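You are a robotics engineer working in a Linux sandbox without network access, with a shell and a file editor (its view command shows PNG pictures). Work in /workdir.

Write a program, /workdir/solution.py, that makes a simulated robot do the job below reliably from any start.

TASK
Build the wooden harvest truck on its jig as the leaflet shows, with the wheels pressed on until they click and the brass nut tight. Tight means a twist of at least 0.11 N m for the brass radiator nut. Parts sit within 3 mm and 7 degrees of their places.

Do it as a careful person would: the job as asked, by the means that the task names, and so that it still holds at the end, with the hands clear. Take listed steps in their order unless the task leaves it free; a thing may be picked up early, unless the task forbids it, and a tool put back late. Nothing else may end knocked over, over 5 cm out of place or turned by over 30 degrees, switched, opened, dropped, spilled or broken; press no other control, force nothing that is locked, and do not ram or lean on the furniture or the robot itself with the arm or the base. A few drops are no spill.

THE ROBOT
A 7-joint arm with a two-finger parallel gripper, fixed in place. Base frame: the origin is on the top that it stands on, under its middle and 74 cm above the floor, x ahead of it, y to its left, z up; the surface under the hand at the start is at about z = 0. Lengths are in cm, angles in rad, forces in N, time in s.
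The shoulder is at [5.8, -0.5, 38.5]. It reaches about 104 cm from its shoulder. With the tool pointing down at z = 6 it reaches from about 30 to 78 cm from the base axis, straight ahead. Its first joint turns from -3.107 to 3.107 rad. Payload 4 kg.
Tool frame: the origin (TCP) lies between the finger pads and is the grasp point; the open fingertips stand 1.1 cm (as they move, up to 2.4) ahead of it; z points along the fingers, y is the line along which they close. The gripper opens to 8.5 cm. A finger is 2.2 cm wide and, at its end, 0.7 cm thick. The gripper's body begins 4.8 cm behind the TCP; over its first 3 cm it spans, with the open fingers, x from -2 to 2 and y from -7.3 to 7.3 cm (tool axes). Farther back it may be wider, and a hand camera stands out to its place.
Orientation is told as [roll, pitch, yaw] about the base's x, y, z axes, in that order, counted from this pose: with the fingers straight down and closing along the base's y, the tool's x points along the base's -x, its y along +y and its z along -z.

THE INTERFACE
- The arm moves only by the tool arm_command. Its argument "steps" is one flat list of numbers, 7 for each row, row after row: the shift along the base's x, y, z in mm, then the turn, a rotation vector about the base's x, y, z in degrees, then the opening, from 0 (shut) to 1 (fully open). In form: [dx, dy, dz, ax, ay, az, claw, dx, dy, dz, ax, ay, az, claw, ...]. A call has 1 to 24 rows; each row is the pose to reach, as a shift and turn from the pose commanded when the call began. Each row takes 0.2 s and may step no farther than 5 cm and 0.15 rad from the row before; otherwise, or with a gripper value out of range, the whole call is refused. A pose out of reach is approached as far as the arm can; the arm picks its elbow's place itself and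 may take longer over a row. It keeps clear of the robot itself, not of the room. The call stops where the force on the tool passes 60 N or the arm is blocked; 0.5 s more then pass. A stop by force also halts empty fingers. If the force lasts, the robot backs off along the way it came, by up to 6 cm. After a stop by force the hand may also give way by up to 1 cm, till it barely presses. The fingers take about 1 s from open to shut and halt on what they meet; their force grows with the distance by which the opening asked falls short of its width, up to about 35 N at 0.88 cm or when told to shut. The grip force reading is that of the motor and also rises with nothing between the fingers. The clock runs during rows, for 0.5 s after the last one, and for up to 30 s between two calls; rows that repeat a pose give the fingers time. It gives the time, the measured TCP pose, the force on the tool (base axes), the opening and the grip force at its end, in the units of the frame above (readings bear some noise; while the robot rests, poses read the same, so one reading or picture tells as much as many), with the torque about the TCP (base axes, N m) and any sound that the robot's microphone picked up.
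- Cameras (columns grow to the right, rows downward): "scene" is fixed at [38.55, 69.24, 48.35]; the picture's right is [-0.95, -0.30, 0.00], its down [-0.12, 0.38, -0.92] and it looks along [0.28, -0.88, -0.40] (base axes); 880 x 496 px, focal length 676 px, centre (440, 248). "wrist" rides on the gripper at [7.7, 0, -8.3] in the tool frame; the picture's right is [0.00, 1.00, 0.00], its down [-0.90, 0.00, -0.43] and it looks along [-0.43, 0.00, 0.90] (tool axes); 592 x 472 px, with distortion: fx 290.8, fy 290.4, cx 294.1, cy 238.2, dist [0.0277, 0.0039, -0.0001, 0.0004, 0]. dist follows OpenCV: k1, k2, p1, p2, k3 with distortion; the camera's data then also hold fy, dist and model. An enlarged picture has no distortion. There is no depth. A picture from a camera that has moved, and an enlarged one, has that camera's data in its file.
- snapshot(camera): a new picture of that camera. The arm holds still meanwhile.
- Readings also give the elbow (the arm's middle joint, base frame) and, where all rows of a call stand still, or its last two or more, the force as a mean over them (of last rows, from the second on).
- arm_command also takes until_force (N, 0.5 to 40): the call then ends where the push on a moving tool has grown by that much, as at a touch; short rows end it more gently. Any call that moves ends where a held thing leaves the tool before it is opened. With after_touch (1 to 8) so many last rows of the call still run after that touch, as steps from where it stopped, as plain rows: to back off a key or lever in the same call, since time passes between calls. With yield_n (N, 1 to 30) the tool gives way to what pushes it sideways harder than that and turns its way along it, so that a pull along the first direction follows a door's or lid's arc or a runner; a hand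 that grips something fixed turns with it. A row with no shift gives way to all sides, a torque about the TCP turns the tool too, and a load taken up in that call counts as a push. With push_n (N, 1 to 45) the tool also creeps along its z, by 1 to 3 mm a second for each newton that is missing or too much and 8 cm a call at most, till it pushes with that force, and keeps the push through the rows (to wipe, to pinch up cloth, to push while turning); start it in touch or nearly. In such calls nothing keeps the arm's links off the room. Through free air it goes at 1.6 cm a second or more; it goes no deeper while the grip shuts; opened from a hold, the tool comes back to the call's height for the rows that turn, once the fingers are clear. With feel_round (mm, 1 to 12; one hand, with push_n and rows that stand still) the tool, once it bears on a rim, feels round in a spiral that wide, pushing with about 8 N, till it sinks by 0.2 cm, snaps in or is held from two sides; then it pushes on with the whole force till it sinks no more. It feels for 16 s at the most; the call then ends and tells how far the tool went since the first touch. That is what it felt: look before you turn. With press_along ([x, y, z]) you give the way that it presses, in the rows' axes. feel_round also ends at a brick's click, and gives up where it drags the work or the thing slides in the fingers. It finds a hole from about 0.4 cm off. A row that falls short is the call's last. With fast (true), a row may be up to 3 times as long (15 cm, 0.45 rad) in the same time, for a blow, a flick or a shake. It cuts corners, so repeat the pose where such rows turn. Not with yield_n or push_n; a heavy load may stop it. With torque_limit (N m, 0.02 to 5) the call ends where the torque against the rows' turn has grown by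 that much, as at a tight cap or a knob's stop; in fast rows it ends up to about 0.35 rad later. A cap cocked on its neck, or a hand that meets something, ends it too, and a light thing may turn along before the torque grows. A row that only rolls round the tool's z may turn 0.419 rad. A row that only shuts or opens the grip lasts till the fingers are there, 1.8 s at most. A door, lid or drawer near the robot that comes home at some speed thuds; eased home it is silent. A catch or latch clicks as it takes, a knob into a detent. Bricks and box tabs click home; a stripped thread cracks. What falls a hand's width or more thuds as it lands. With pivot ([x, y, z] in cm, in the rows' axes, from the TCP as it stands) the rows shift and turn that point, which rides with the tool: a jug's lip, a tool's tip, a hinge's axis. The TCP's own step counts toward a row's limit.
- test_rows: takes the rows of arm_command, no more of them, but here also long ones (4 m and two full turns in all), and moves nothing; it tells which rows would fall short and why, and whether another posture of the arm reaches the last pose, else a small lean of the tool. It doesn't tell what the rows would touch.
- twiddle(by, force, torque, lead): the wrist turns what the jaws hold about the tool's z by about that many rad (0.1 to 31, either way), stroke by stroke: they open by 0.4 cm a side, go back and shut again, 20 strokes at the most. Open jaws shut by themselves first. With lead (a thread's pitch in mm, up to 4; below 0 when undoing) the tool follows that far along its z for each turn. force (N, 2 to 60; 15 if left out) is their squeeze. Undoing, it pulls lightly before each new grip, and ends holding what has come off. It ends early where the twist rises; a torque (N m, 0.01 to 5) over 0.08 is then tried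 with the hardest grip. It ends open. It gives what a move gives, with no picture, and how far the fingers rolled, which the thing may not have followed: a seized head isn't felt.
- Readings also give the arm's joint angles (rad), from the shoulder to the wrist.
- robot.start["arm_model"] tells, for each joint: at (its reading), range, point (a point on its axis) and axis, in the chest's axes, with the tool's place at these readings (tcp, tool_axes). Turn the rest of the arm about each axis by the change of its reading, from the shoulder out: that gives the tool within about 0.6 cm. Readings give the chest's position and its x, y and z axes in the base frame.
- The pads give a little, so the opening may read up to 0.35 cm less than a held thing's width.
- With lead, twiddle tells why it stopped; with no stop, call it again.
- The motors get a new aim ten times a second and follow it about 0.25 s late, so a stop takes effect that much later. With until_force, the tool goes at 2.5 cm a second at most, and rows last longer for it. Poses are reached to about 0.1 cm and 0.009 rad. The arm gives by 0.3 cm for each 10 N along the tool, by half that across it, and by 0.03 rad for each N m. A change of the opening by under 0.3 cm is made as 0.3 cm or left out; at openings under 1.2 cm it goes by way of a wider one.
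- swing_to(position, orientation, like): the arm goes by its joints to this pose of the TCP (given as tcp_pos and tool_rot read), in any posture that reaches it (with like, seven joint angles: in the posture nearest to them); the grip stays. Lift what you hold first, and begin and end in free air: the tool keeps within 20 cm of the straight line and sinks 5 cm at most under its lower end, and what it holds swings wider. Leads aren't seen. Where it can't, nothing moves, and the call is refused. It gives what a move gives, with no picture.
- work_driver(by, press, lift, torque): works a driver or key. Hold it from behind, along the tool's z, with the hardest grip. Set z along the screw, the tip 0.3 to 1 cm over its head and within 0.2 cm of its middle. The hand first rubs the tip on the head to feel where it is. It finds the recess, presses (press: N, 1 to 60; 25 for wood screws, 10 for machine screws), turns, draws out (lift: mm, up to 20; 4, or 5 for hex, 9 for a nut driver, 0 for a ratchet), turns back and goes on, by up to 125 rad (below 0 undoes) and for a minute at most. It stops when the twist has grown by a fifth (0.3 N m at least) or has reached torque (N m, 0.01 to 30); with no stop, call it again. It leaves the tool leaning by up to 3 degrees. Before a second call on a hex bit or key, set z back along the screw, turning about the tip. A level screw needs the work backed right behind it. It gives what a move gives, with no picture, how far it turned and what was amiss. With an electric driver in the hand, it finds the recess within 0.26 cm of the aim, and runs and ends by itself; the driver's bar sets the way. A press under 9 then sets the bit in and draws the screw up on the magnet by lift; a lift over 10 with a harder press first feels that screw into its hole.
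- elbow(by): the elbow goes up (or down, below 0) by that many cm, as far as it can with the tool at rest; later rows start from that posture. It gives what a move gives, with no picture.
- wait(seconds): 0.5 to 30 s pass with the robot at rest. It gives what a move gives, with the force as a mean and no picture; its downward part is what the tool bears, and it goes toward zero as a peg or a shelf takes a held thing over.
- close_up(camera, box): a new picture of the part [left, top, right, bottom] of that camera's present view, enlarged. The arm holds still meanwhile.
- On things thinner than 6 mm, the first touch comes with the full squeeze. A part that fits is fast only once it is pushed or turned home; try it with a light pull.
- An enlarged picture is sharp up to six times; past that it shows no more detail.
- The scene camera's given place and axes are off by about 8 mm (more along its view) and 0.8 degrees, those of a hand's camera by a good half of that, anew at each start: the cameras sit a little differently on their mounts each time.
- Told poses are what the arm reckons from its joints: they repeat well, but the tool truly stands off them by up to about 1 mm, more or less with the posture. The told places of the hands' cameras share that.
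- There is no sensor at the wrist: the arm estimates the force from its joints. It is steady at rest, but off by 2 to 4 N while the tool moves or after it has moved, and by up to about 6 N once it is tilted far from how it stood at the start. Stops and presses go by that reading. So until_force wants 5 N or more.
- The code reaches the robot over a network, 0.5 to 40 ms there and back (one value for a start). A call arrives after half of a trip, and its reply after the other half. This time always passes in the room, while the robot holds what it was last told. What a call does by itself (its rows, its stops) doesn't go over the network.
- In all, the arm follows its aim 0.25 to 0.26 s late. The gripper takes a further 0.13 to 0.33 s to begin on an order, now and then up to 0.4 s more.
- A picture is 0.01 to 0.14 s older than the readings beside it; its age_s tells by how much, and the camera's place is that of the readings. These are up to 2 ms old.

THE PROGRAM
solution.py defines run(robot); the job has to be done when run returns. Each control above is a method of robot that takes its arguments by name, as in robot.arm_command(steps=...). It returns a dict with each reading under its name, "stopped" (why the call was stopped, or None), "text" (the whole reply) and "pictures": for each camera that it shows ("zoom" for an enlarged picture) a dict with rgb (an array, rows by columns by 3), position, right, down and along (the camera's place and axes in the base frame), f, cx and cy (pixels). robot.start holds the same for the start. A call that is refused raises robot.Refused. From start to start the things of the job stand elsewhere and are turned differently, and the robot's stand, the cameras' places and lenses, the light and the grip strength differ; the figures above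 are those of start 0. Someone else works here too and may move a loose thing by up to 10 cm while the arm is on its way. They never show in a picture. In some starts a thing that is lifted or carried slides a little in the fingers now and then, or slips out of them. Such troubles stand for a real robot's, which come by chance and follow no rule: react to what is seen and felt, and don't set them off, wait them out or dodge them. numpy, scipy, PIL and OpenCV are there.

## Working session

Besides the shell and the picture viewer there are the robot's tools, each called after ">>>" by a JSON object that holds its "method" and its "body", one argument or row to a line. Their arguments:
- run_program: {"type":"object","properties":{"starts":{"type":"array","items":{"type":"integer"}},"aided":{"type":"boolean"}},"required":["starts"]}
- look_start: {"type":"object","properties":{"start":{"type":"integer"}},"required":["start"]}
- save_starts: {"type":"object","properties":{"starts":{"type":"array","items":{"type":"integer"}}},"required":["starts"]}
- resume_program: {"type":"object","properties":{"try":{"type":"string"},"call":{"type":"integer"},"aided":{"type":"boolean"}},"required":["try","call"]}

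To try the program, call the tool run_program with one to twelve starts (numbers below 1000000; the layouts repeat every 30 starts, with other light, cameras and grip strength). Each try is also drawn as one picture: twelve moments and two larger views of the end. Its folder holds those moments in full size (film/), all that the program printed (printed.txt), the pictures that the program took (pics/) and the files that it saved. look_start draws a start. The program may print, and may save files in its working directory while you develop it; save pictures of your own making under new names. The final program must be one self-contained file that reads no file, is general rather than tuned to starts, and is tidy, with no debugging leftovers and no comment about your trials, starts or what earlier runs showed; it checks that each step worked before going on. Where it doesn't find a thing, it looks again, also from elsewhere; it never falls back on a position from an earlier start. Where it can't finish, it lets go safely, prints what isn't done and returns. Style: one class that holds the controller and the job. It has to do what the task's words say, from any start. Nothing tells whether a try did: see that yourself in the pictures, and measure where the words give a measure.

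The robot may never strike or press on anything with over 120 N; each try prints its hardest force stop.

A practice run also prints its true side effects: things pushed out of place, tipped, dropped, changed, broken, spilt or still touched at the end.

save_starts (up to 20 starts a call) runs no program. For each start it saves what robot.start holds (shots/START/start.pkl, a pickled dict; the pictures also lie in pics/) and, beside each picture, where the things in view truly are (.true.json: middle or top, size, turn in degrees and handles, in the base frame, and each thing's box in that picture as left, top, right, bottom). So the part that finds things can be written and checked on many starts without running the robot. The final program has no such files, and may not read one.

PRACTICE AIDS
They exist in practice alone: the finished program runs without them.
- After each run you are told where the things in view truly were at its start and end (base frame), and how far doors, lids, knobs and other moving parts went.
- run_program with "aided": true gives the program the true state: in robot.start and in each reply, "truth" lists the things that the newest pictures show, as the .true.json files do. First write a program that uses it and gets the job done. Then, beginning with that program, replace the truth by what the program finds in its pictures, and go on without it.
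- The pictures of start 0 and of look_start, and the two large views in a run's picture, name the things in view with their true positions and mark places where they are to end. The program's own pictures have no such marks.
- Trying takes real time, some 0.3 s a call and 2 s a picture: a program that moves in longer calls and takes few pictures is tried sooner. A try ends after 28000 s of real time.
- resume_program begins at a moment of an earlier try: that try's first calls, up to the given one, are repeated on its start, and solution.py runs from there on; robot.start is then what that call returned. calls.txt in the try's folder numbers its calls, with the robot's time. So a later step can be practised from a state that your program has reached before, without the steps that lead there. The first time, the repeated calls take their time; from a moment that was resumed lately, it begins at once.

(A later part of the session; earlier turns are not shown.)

View /workdir/runs/002_start0/pics/001_zoom.png

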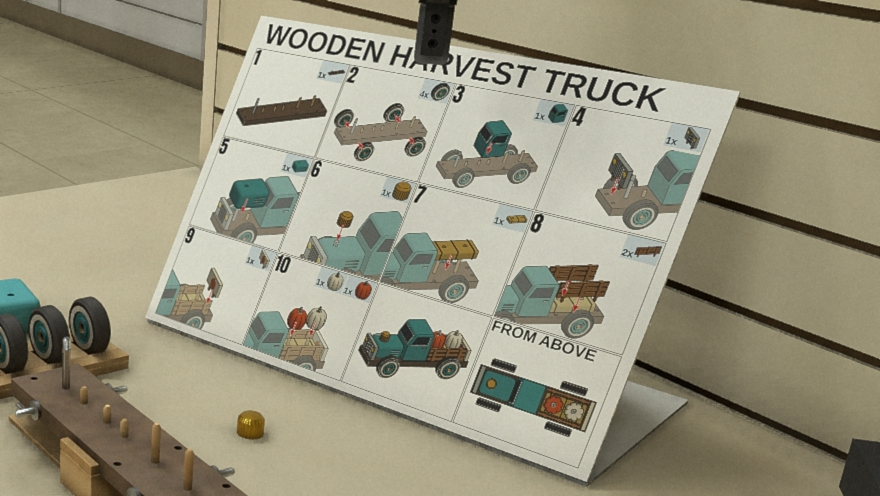

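View /workdir/runs/002_start0/pics/002_zoom.png

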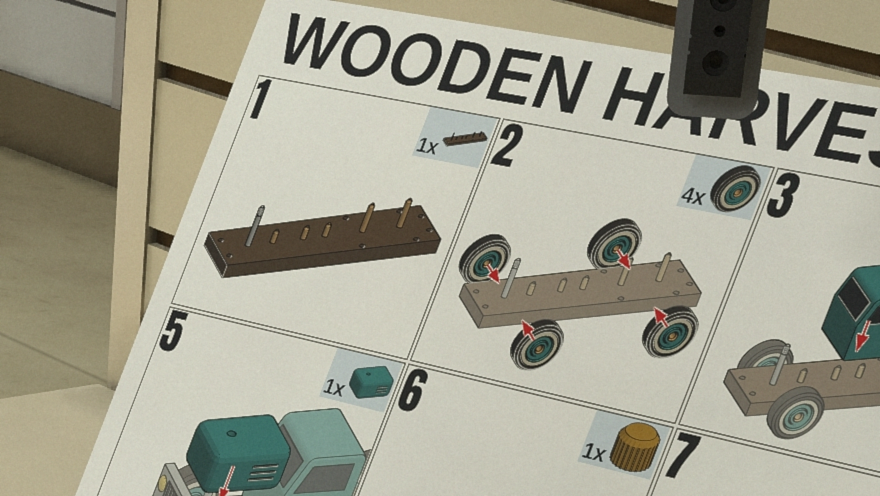

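View /workdir/runs/002_start0/pics/003_zoom.png

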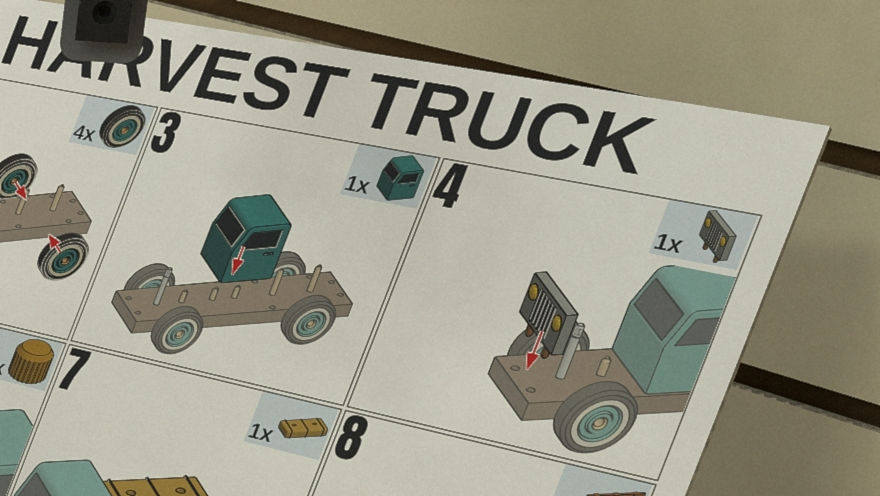

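View /workdir/runs/002_start0/pics/004_zoom.png

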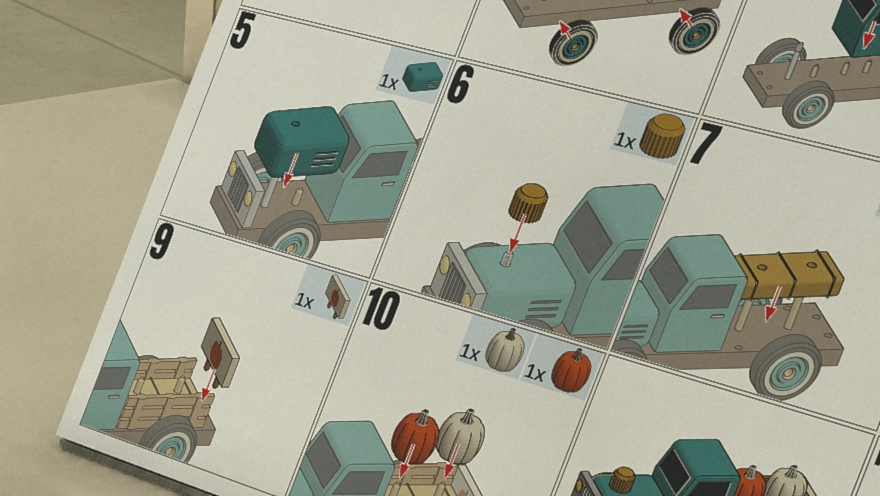

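View /workdir/runs/002_start0/pics/005_zoom.png

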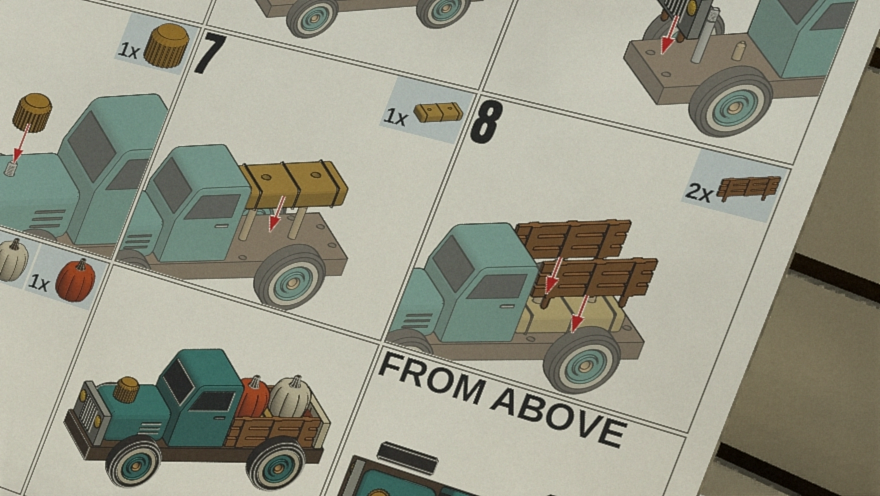

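View /workdir/runs/002_start0/pics/006_zoom.png

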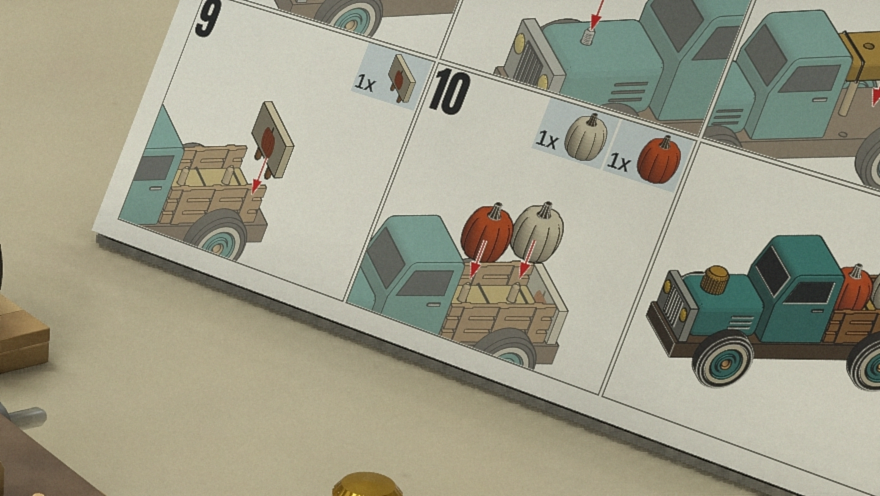

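View /workdir/runs/002_start0/pics/007_zoom.png

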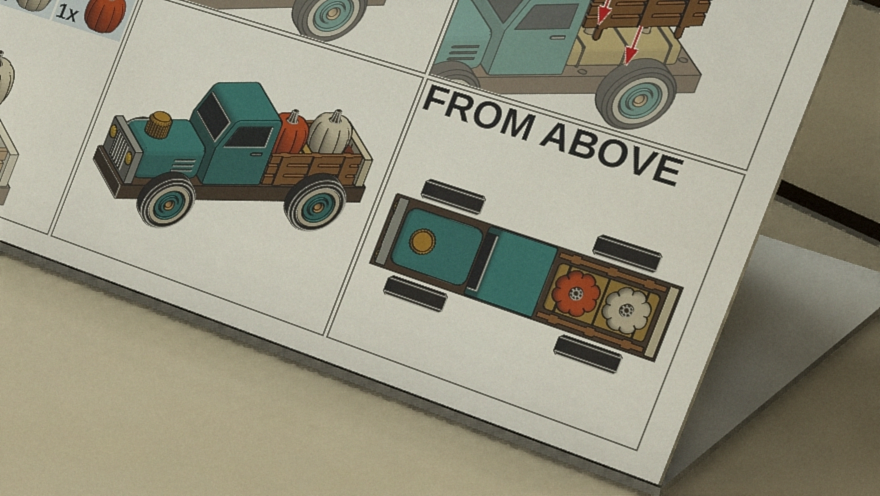

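View /workdir/runs/002_start0/pics/008_zoom.png

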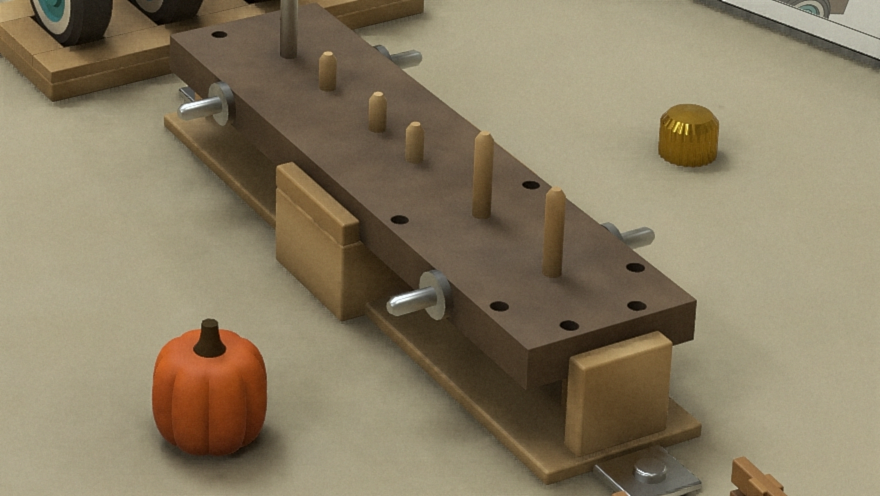

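View /workdir/runs/002_start0/pics/009_zoom.png

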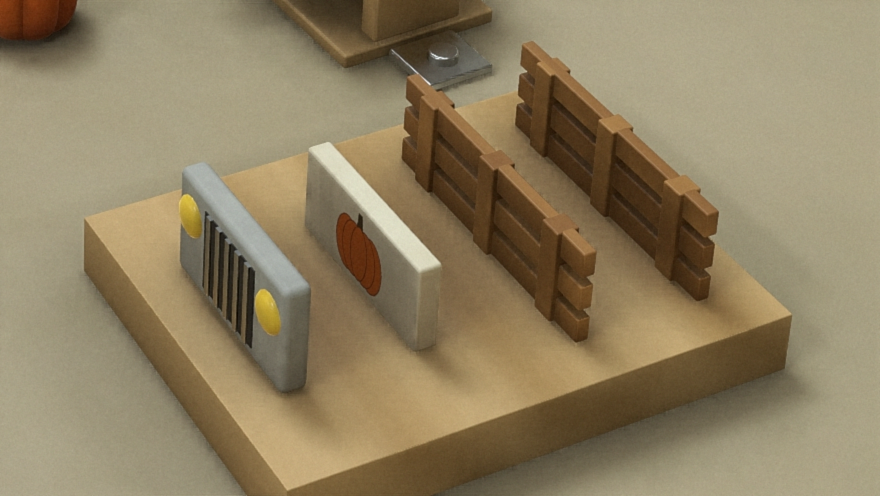

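View /workdir/runs/002_start0/pics/010_zoom.png

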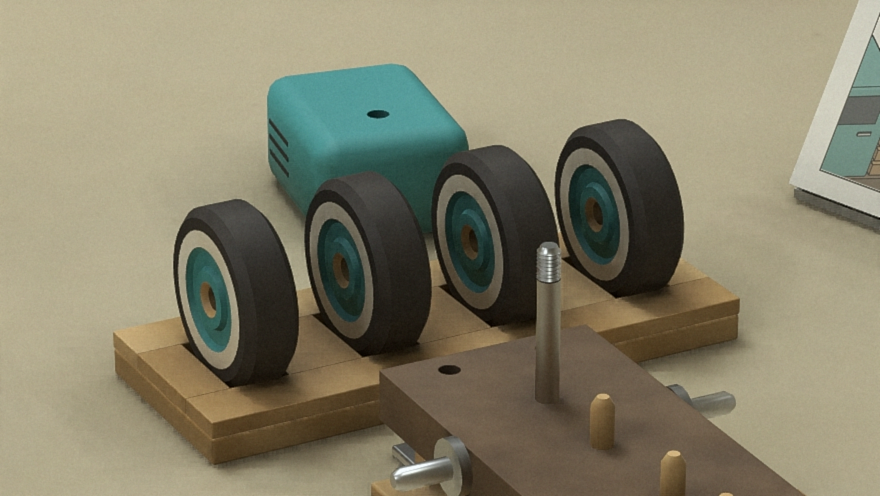

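View /workdir/runs/002_start0/film.png

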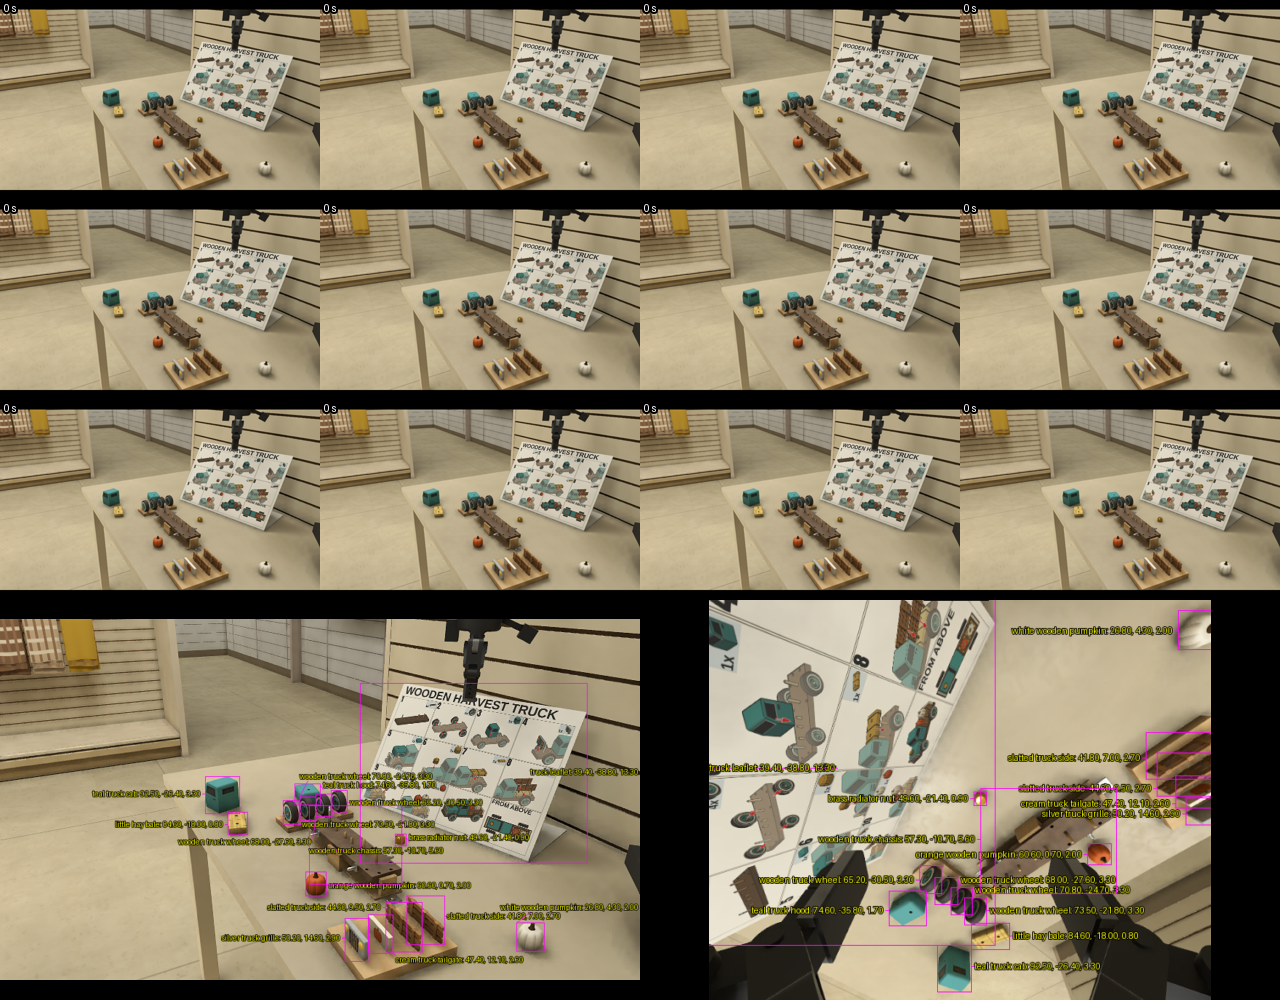

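```bash
cd /workdir; cat > /tmp/ov.py <<'EOF'
import pickle, json, numpy as np
from PIL import Image, ImageDraw
import sys
ims=[]
for s in range(20):
    d=pickle.load(open(f'shots/{s}/start.pkl','rb'))
    p=d['pictures']['scene']
    im=Image.fromarray(p['rgb']); ImageDraw.Draw(im).text((5,5),str(s),fill=(255,0,0))
    ims.append(im)
    print(s,d['tcp_pos'],d['tool_rot'],p['position'],p['along'],p['f'],p['rgb'].shape, d['pictures']['wrist']['position'],d['pictures']['wrist']['f'], d['chest position'])
    T={}
    for c in ('scene','wrist'):
        for t in json.load(open(f'shots/{s}/pics/000_{c}.true.json'))['things']:
            T[(t['name'],tuple(t['centre']))]=t
    print('   ',len(T),'; '.join(f"{k[0].split()[-1] if 'pumpkin' not in k[0] else k[0].split()[0]} {t['centre'][0]},{t['centre'][1]}@{t['yaw']:.0f}" for k,t in T.items()))
for k in range(0,20,6):
    W=Image.new('RGB',(880*2,496*3))
    for i,im in enumerate(ims[k:k+6]): W.paste(im,((i%2)*880,(i//2)*496))
    W.save(f'/tmp/ov{k//6}.png')
EOF
python3 /tmp/ov.py
```

```text
0 [39.57, -25.14, 30.96] [-0.002, 0.0, 0.0] [38.55 69.24 48.35] [ 0.2756 -0.8755 -0.397 ] 675.9 (496, 880, 3) [ 31.98 -25.1   39.2 ] 290.8 [-0.0, 0.03, 38.49]
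    16 hood 74.6,-35.8@-54; cab 92.5,-26.4@152; side 44.6,9.5@132; side 41.8,7.0@132; tailgate 47.4,12.1@-138; grille 50.2,14.6@-138; bale 84.6,-18.0@-61; orange 60.6,0.7@62; white 26.8,4.3@65; wheel 73.5,-21.8@136; wheel 70.8,-24.7@136; wheel 68.0,-27.6@136; wheel 65.2,-30.5@136; nut 49.6,-21.4@-34; leaflet 39.4,-38.8@152; chassis 57.3,-10.7@135
1 [25.55, -35.16, 30.63] [0.0, 0.0, 0.002] [134.58 -37.86  42.67] [-0.8603  0.3743 -0.3461] 629.2 (496, 880, 3) [ 17.76 -35.17  38.84] 290.8 [-0.0, 0.01, 38.5]
    15 hood 76.8,-34.9@-42; cab 72.8,-23.2@113; side 38.0,15.8@137; side 35.4,13.1@137; tailgate 40.6,18.6@-133; grille 43.2,21.4@-133; bale 64.6,-0.1@24; orange 33.5,28.4@70; white 54.2,9.6@127; wheel 71.7,-9.1@141; wheel 69.2,-12.3@141; wheel 66.7,-15.4@141; wheel 64.2,-18.5@141; nut 45.4,-9.9@-65; leaflet 31.8,-29.5@126
2 [54.25, -2.32, 27.53] [0.0, 0.0, 0.0] [ 67.88  21.33 103.79] [-0.0825 -0.349  -0.9335] 681.4 (496, 880, 3) [46.46 -2.33 35.72] 290.8 [0.0, -0.01, 38.45]
    16 hood 95.1,-18.7@-28; cab 78.8,-4.6@154; side 24.8,-19.4@-153; side 26.5,-22.8@-153; tailgate 23.1,-16.0@-63; grille 21.4,-12.6@-63; bale 51.4,-23.7@-175; orange 55.6,-1.4@-61; white 17.9,-3.2@72; wheel 69.5,-15.6@-153; wheel 71.3,-19.2@-153; wheel 73.1,-22.7@-153; wheel 74.9,-26.3@-153; nut 85.4,3.3@47; chassis 53.1,-12.0@180; holder 72.3,-20.9@-153
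3 [30.78, 30.04, 27.68] [0.0, 0.0, 0.0] [ 88.11 101.66  53.19] [-0.5094 -0.7286 -0.4579] 644.7 (496, 880, 3) [23.2  30.01 35.92] 290.8 [0.01, -0.01, 38.49]
    16 hood 52.5,58.8@30; cab 74.4,47.0@-123; side 36.8,4.1@-107; side 40.4,3.0@-107; tailgate 33.2,5.2@-17; grille 29.5,6.3@-17; bale 38.6,34.7@142; orange 22.4,22.5@75; white 18.0,-2.5@-5; wheel 52.0,45.4@-108; wheel 55.8,44.2@-108; wheel 59.6,43.0@-108; wheel 63.5,41.8@-108; nut 31.2,26.2@113; chassis 46.0,29.1@-135; holder 35.0,4.7@-107
4 [50.68, 19.78, 29.53] [0.004, 0.0, -0.005] [126.59  47.38  37.77] [-0.7324 -0.6243 -0.2719] 681.4 (496, 880, 3) [42.87 19.72 37.75] 290.8 [-0.0, -0.01, 38.47]
    16 hood 83.0,-26.1@11; cab 91.4,-6.2@167; side 31.5,-13.0@-171; side 32.1,-16.7@-171; tailgate 30.9,-9.2@-81; grille 30.3,-5.5@-81; bale 51.4,-25.3@-65; orange 19.8,-11.4@46; white 7.1,-17.5@-62; wheel 75.9,4.3@-169; wheel 76.6,0.4@-169; wheel 77.4,-3.6@-169; wheel 78.1,-7.5@-169; nut 85.1,3.0@146; chassis 53.1,-12.0@180; holder 77.1,-1.6@-169
5 [34.37, -30.33, 33.39] [0.0, 0.0, 0.0] [126.16 -45.71  61.39] [-0.691   0.4787 -0.5416] 679.0 (496, 880, 3) [ 26.7  -30.2   41.62] 290.8 [0.0, 0.01, 38.46]
    16 hood 60.8,-29.2@-7; cab 74.3,-31.2@140; side 40.9,10.9@142; side 38.5,7.9@142; tailgate 43.2,13.9@-128; grille 45.5,16.9@-128; bale 58.8,8.9@-82; orange 35.5,-8.7@41; white 32.3,4.4@167; wheel 83.6,-12.6@138; wheel 80.9,-15.5@138; wheel 78.3,-18.5@138; wheel 75.6,-21.5@138; nut 48.5,-10.9@115; leaflet 34.5,-32.0@131; chassis 57.3,-10.7@135
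6 [29.38, 37.26, 32.77] [0.0, 0.002, -0.002] [ 27.95 -55.64  69.44] [ 0.2127  0.7352 -0.6436] 674.6 (496, 880, 3) [21.62 37.15 40.95] 290.8 [-0.02, 0.01, 38.5]
    16 hood 31.8,13.6@-156; cab 18.0,-5.7@49; side 64.6,23.7@67; side 61.1,25.2@67; tailgate 68.1,22.2@157; grille 71.6,20.7@157; bale 38.4,20.7@-77; orange 43.7,32.3@177; white 84.6,35.3@176; wheel 37.2,-7.1@37; wheel 34.7,-4.0@37; wheel 32.3,-0.8@37; wheel 29.9,2.4@37; nut 53.4,4.2@-28; leaflet 25.0,33.3@50; chassis 45.9,13.4@45
7 [30.65, 42.65, 30.4] [0.0, 0.0, 0.0] [ 71.19 115.96  52.97] [-0.352  -0.7968 -0.4911] 605.3 (496, 880, 3) [22.83 42.67 38.63] 290.8 [0.01, 0.0, 38.49]
    16 hood 42.5,34.6@-121; cab 35.6,21.1@123; side 35.2,77.4@94; side 31.4,77.1@94; tailgate 39.0,77.7@-176; grille 42.8,77.9@-176; bale 46.1,65.4@-179; orange 49.8,59.0@17; white 23.6,58.6@27; wheel 34.3,31.8@82; wheel 30.3,32.3@82; wheel 26.3,32.9@82; wheel 22.4,33.4@82; nut 42.1,10.4@-173; chassis 33.0,51.9@90; holder 28.3,32.5@82
8 [12.45, 44.23, 36.72] [0.0, 0.0, 0.0] [100.56 103.04  52.41] [-0.6516 -0.6244 -0.4308] 658.6 (496, 880, 3) [ 4.89 44.33 44.93] 290.8 [-0.0, 0.01, 38.46]
    16 hood 48.8,29.5@-124; cab 35.8,14.7@78; side 40.5,74.4@123; side 37.3,72.3@123; tailgate 43.7,76.4@-147; grille 46.9,78.5@-147; bale 43.3,57.1@76; orange 24.9,42.7@35; white 20.9,59.2@-73; wheel 39.7,34.8@117; wheel 36.2,33.0@117; wheel 32.6,31.2@117; wheel 29.1,29.3@117; nut 19.1,53.1@13; leaflet 3.1,64.1@81; chassis 33.0,51.9@90
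9 [47.92, 25.67, 33.43] [0.002, 0.0, -0.002] [ 52.97 -58.83  72.54] [ 0.0625  0.7473 -0.6615] 634.5 (496, 880, 3) [40.15 25.8  41.62] 290.8 [-0.03, -0.01, 38.5]
    16 hood 42.7,17.0@87; cab 32.8,-13.0@56; side 75.4,29.8@25; side 73.8,33.3@25; tailgate 77.0,26.3@115; grille 78.5,22.9@115; bale 56.3,-5.5@85; orange 50.1,29.5@-118; white 58.0,28.4@20; wheel 39.8,-1.1@37; wheel 37.4,2.1@37; wheel 35.0,5.4@37; wheel 32.6,8.6@37; nut 50.9,22.3@-95; leaflet 29.6,36.8@52; chassis 53.0,13.4@45
10 [26.66, 37.42, 36.2] [0.0, 0.0, 0.0] [124.2   84.62  39.04] [-0.7767 -0.5603 -0.2877] 681.4 (496, 880, 3) [19.07 37.44 44.42] 290.8 [0.01, 0.0, 38.49]
    16 hood 79.9,13.2@85; cab 82.3,45.6@165; side 19.7,39.5@171; side 19.1,35.8@171; tailgate 20.3,43.3@-99; grille 20.9,47.0@-99; bale 54.8,23.6@125; orange 47.9,46.1@78; white 0.8,30.6@-23; wheel 69.8,42.2@167; wheel 68.9,38.3@167; wheel 68.0,34.4@167; wheel 67.1,30.5@167; nut 44.8,21.7@-162; holder 20.0,41.4@171; chassis 48.1,33.0@180
11 [53.97, 6.47, 35.14] [0.0, -0.002, 0.0] [-39.81 -26.95  39.96] [ 0.9436 -0.0868 -0.3194] 630.0 (496, 880, 3) [46.32  6.42 42.96] 290.8 [-0.01, 0.01, 38.5]
    15 hood 27.0,-39.8@51; cab 10.4,-32.5@-31; side 73.7,-32.7@-8; side 74.2,-29.0@-8; tailgate 73.1,-36.5@82; grille 72.6,-40.3@82; bale 39.8,-39.2@-116; orange 35.1,-15.5@-41; white 93.4,-13.5@175; wheel 24.7,-28.2@7; wheel 24.3,-24.2@7; wheel 23.8,-20.2@7; wheel 23.4,-16.2@7; nut 58.7,-44.7@164; leaflet 44.4,4.1@-13
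12 [48.23, 25.04, 36.55] [0.0, 0.0, 0.0] [ 57.21 -55.54  72.59] [-0.0399  0.7662 -0.6414] 672.4 (496, 880, 3) [40.68 25.08 44.77] 290.8 [-0.0, 0.02, 38.48]
    16 hood 39.7,-6.6@-51; cab 27.7,-3.8@12; side 72.6,38.7@43; side 70.0,41.5@43; tailgate 75.2,35.9@133; grille 77.7,33.1@133; bale 49.7,28.5@-65; orange 81.7,53.0@121; white 54.2,44.6@-163; wheel 37.8,4.0@47; wheel 34.9,6.7@47; wheel 32.0,9.5@47; wheel 29.1,12.2@47; nut 42.0,23.1@-145; chassis 53.0,20.4@45; leaflet 26.1,31.4@46
13 [47.24, 17.9, 31.72] [0.0, 0.0, -0.002] [89.95 89.73 80.7 ] [-0.4175 -0.5511 -0.7225] 681.4 (496, 880, 3) [39.64 17.87 39.93] 290.8 [-0.01, -0.01, 38.51]
    16 hood 51.8,48.0@-49; cab 72.0,47.0@144; side 24.1,36.8@-161; side 25.3,33.2@-161; tailgate 22.8,40.4@-71; grille 21.6,44.0@-71; bale 45.6,20.3@94; orange 10.6,33.2@106; white 21.5,17.3@-98; wheel 72.8,29.5@166; wheel 71.8,25.6@166; wheel 70.8,21.7@166; wheel 69.8,17.9@166; nut 80.1,42.1@-12; leaflet 60.6,1.2@-179; chassis 48.1,33.0@180
14 [52.59, -2.19, 29.07] [0.0, 0.0, 0.0] [116.9   52.    45.64] [-0.635  -0.6782 -0.37  ] 681.4 (496, 880, 3) [44.84 -2.31 37.29] 290.8 [-0.01, 0.0, 38.48]
    16 hood 84.6,-26.8@-161; cab 79.3,0.6@155; side 25.7,-11.8@-160; side 27.0,-15.3@-160; tailgate 24.4,-8.2@-70; grille 23.0,-4.6@-70; bale 52.1,-23.3@-11; orange 62.4,0.8@61; white 7.8,-15.4@-170; wheel 71.2,-13.3@149; wheel 69.1,-16.7@149; wheel 67.1,-20.1@149; wheel 65.0,-23.6@149; nut 40.6,-17.4@-52; chassis 48.1,-7.0@180; holder 68.2,-18.5@149
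15 [49.99, -21.35, 34.17] [0.0, 0.0, 0.0] [ 13.43 -63.59  35.59] [ 0.4198  0.867  -0.2683] 637.9 (496, 880, 3) [ 42.42 -21.32  42.38] 290.8 [-0.01, -0.02, 38.5]
    15 hood 46.0,-4.4@-90; cab 31.7,-15.8@58; side 61.2,36.5@48; side 58.4,39.1@48; tailgate 64.0,34.0@138; grille 66.8,31.4@138; bale 74.1,25.5@164; orange 85.7,32.4@-91; white 75.3,47.8@121; wheel 37.1,-1.5@46; wheel 34.2,1.3@46; wheel 31.4,4.0@46; wheel 28.5,6.8@46; nut 14.6,17.9@131; holder 32.7,2.6@46
16 [35.28, -41.35, 32.81] [0.0, 0.0, 0.0] [128.97 -34.28  65.55] [-0.7806  0.229  -0.5816] 668.0 (496, 880, 3) [ 27.51 -41.4   41.05] 290.8 [-0.02, -0.02, 38.48]
    15 hood 69.4,-45.2@93; cab 76.3,-35.7@138; side 40.1,13.5@132; side 37.3,10.9@132; tailgate 43.0,16.0@-138; grille 45.8,18.6@-138; bale 58.8,-27.9@42; orange 30.1,19.2@-85; white 46.9,-16.2@151; wheel 78.8,-17.8@133; wheel 75.8,-20.5@133; wheel 72.9,-23.3@133; wheel 70.0,-26.0@133; nut 77.8,-28.3@-47; leaflet 36.4,-35.7@136
17 [24.4, 36.24, 36.08] [0.0, 0.0, 0.0] [ 37.66 133.75  63.06] [-0.125  -0.8354 -0.5353] 681.4 (496, 880, 3) [16.61 36.23 44.33] 290.8 [0.02, 0.01, 38.47]
    16 hood 57.4,68.8@29; cab 43.5,77.3@-135; side 2.5,34.6@-161; side 3.7,31.0@-161; tailgate 1.2,38.2@-71; grille 0.0,41.8@-71; bale 15.0,57.3@-117; orange -12.1,30.1@-147; white 12.1,25.6@103; wheel 40.2,57.9@-107; wheel 44.0,56.7@-107; wheel 47.8,55.5@-107; wheel 51.7,54.4@-107; nut 36.8,67.6@117; chassis 24.8,50.3@-135; leaflet 44.7,23.2@-135
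18 [49.64, -22.09, 30.36] [0.0, -0.002, 0.002] [ 59.3   38.48 103.73] [-0.0066 -0.1988 -0.98  ] 681.4 (496, 880, 3) [ 42.1  -22.08  38.57] 290.8 [0.0, -0.01, 38.48]
    15 hood 91.6,9.5@77; cab 85.8,28.5@154; side 28.2,23.9@176; side 27.9,20.1@176; tailgate 28.4,27.7@-94; grille 28.6,31.5@-94; bale 46.3,6.9@42; orange 56.9,4.3@-175; white 19.4,1.8@14; wheel 75.9,13.8@-156; wheel 77.5,10.2@-156; wheel 79.1,6.5@-156; wheel 80.7,2.8@-156; nut 48.2,29.9@-138; leaflet 48.4,-11.8@-179
19 [54.93, -3.51, 32.93] [0.0, 0.002, -0.002] [127.13  26.32  69.4 ] [-0.7996 -0.0799 -0.5952] 681.4 (496, 880, 3) [47.16 -3.52 41.17] 290.8 [0.01, -0.01, 38.47]
    15 hood 44.6,4.8@-68; cab 37.6,-5.2@39; side 62.1,45.1@38; side 59.8,48.1@38; tailgate 64.5,42.1@128; grille 66.8,39.1@128; bale 63.0,18.5@85; orange 45.2,35.0@12; white 69.4,53.8@109; wheel 28.3,7.7@23; wheel 26.7,11.3@23; wheel 25.2,15.0@23; wheel 23.7,18.7@23; nut 72.4,27.7@160; chassis 49.4,24.0@45
```

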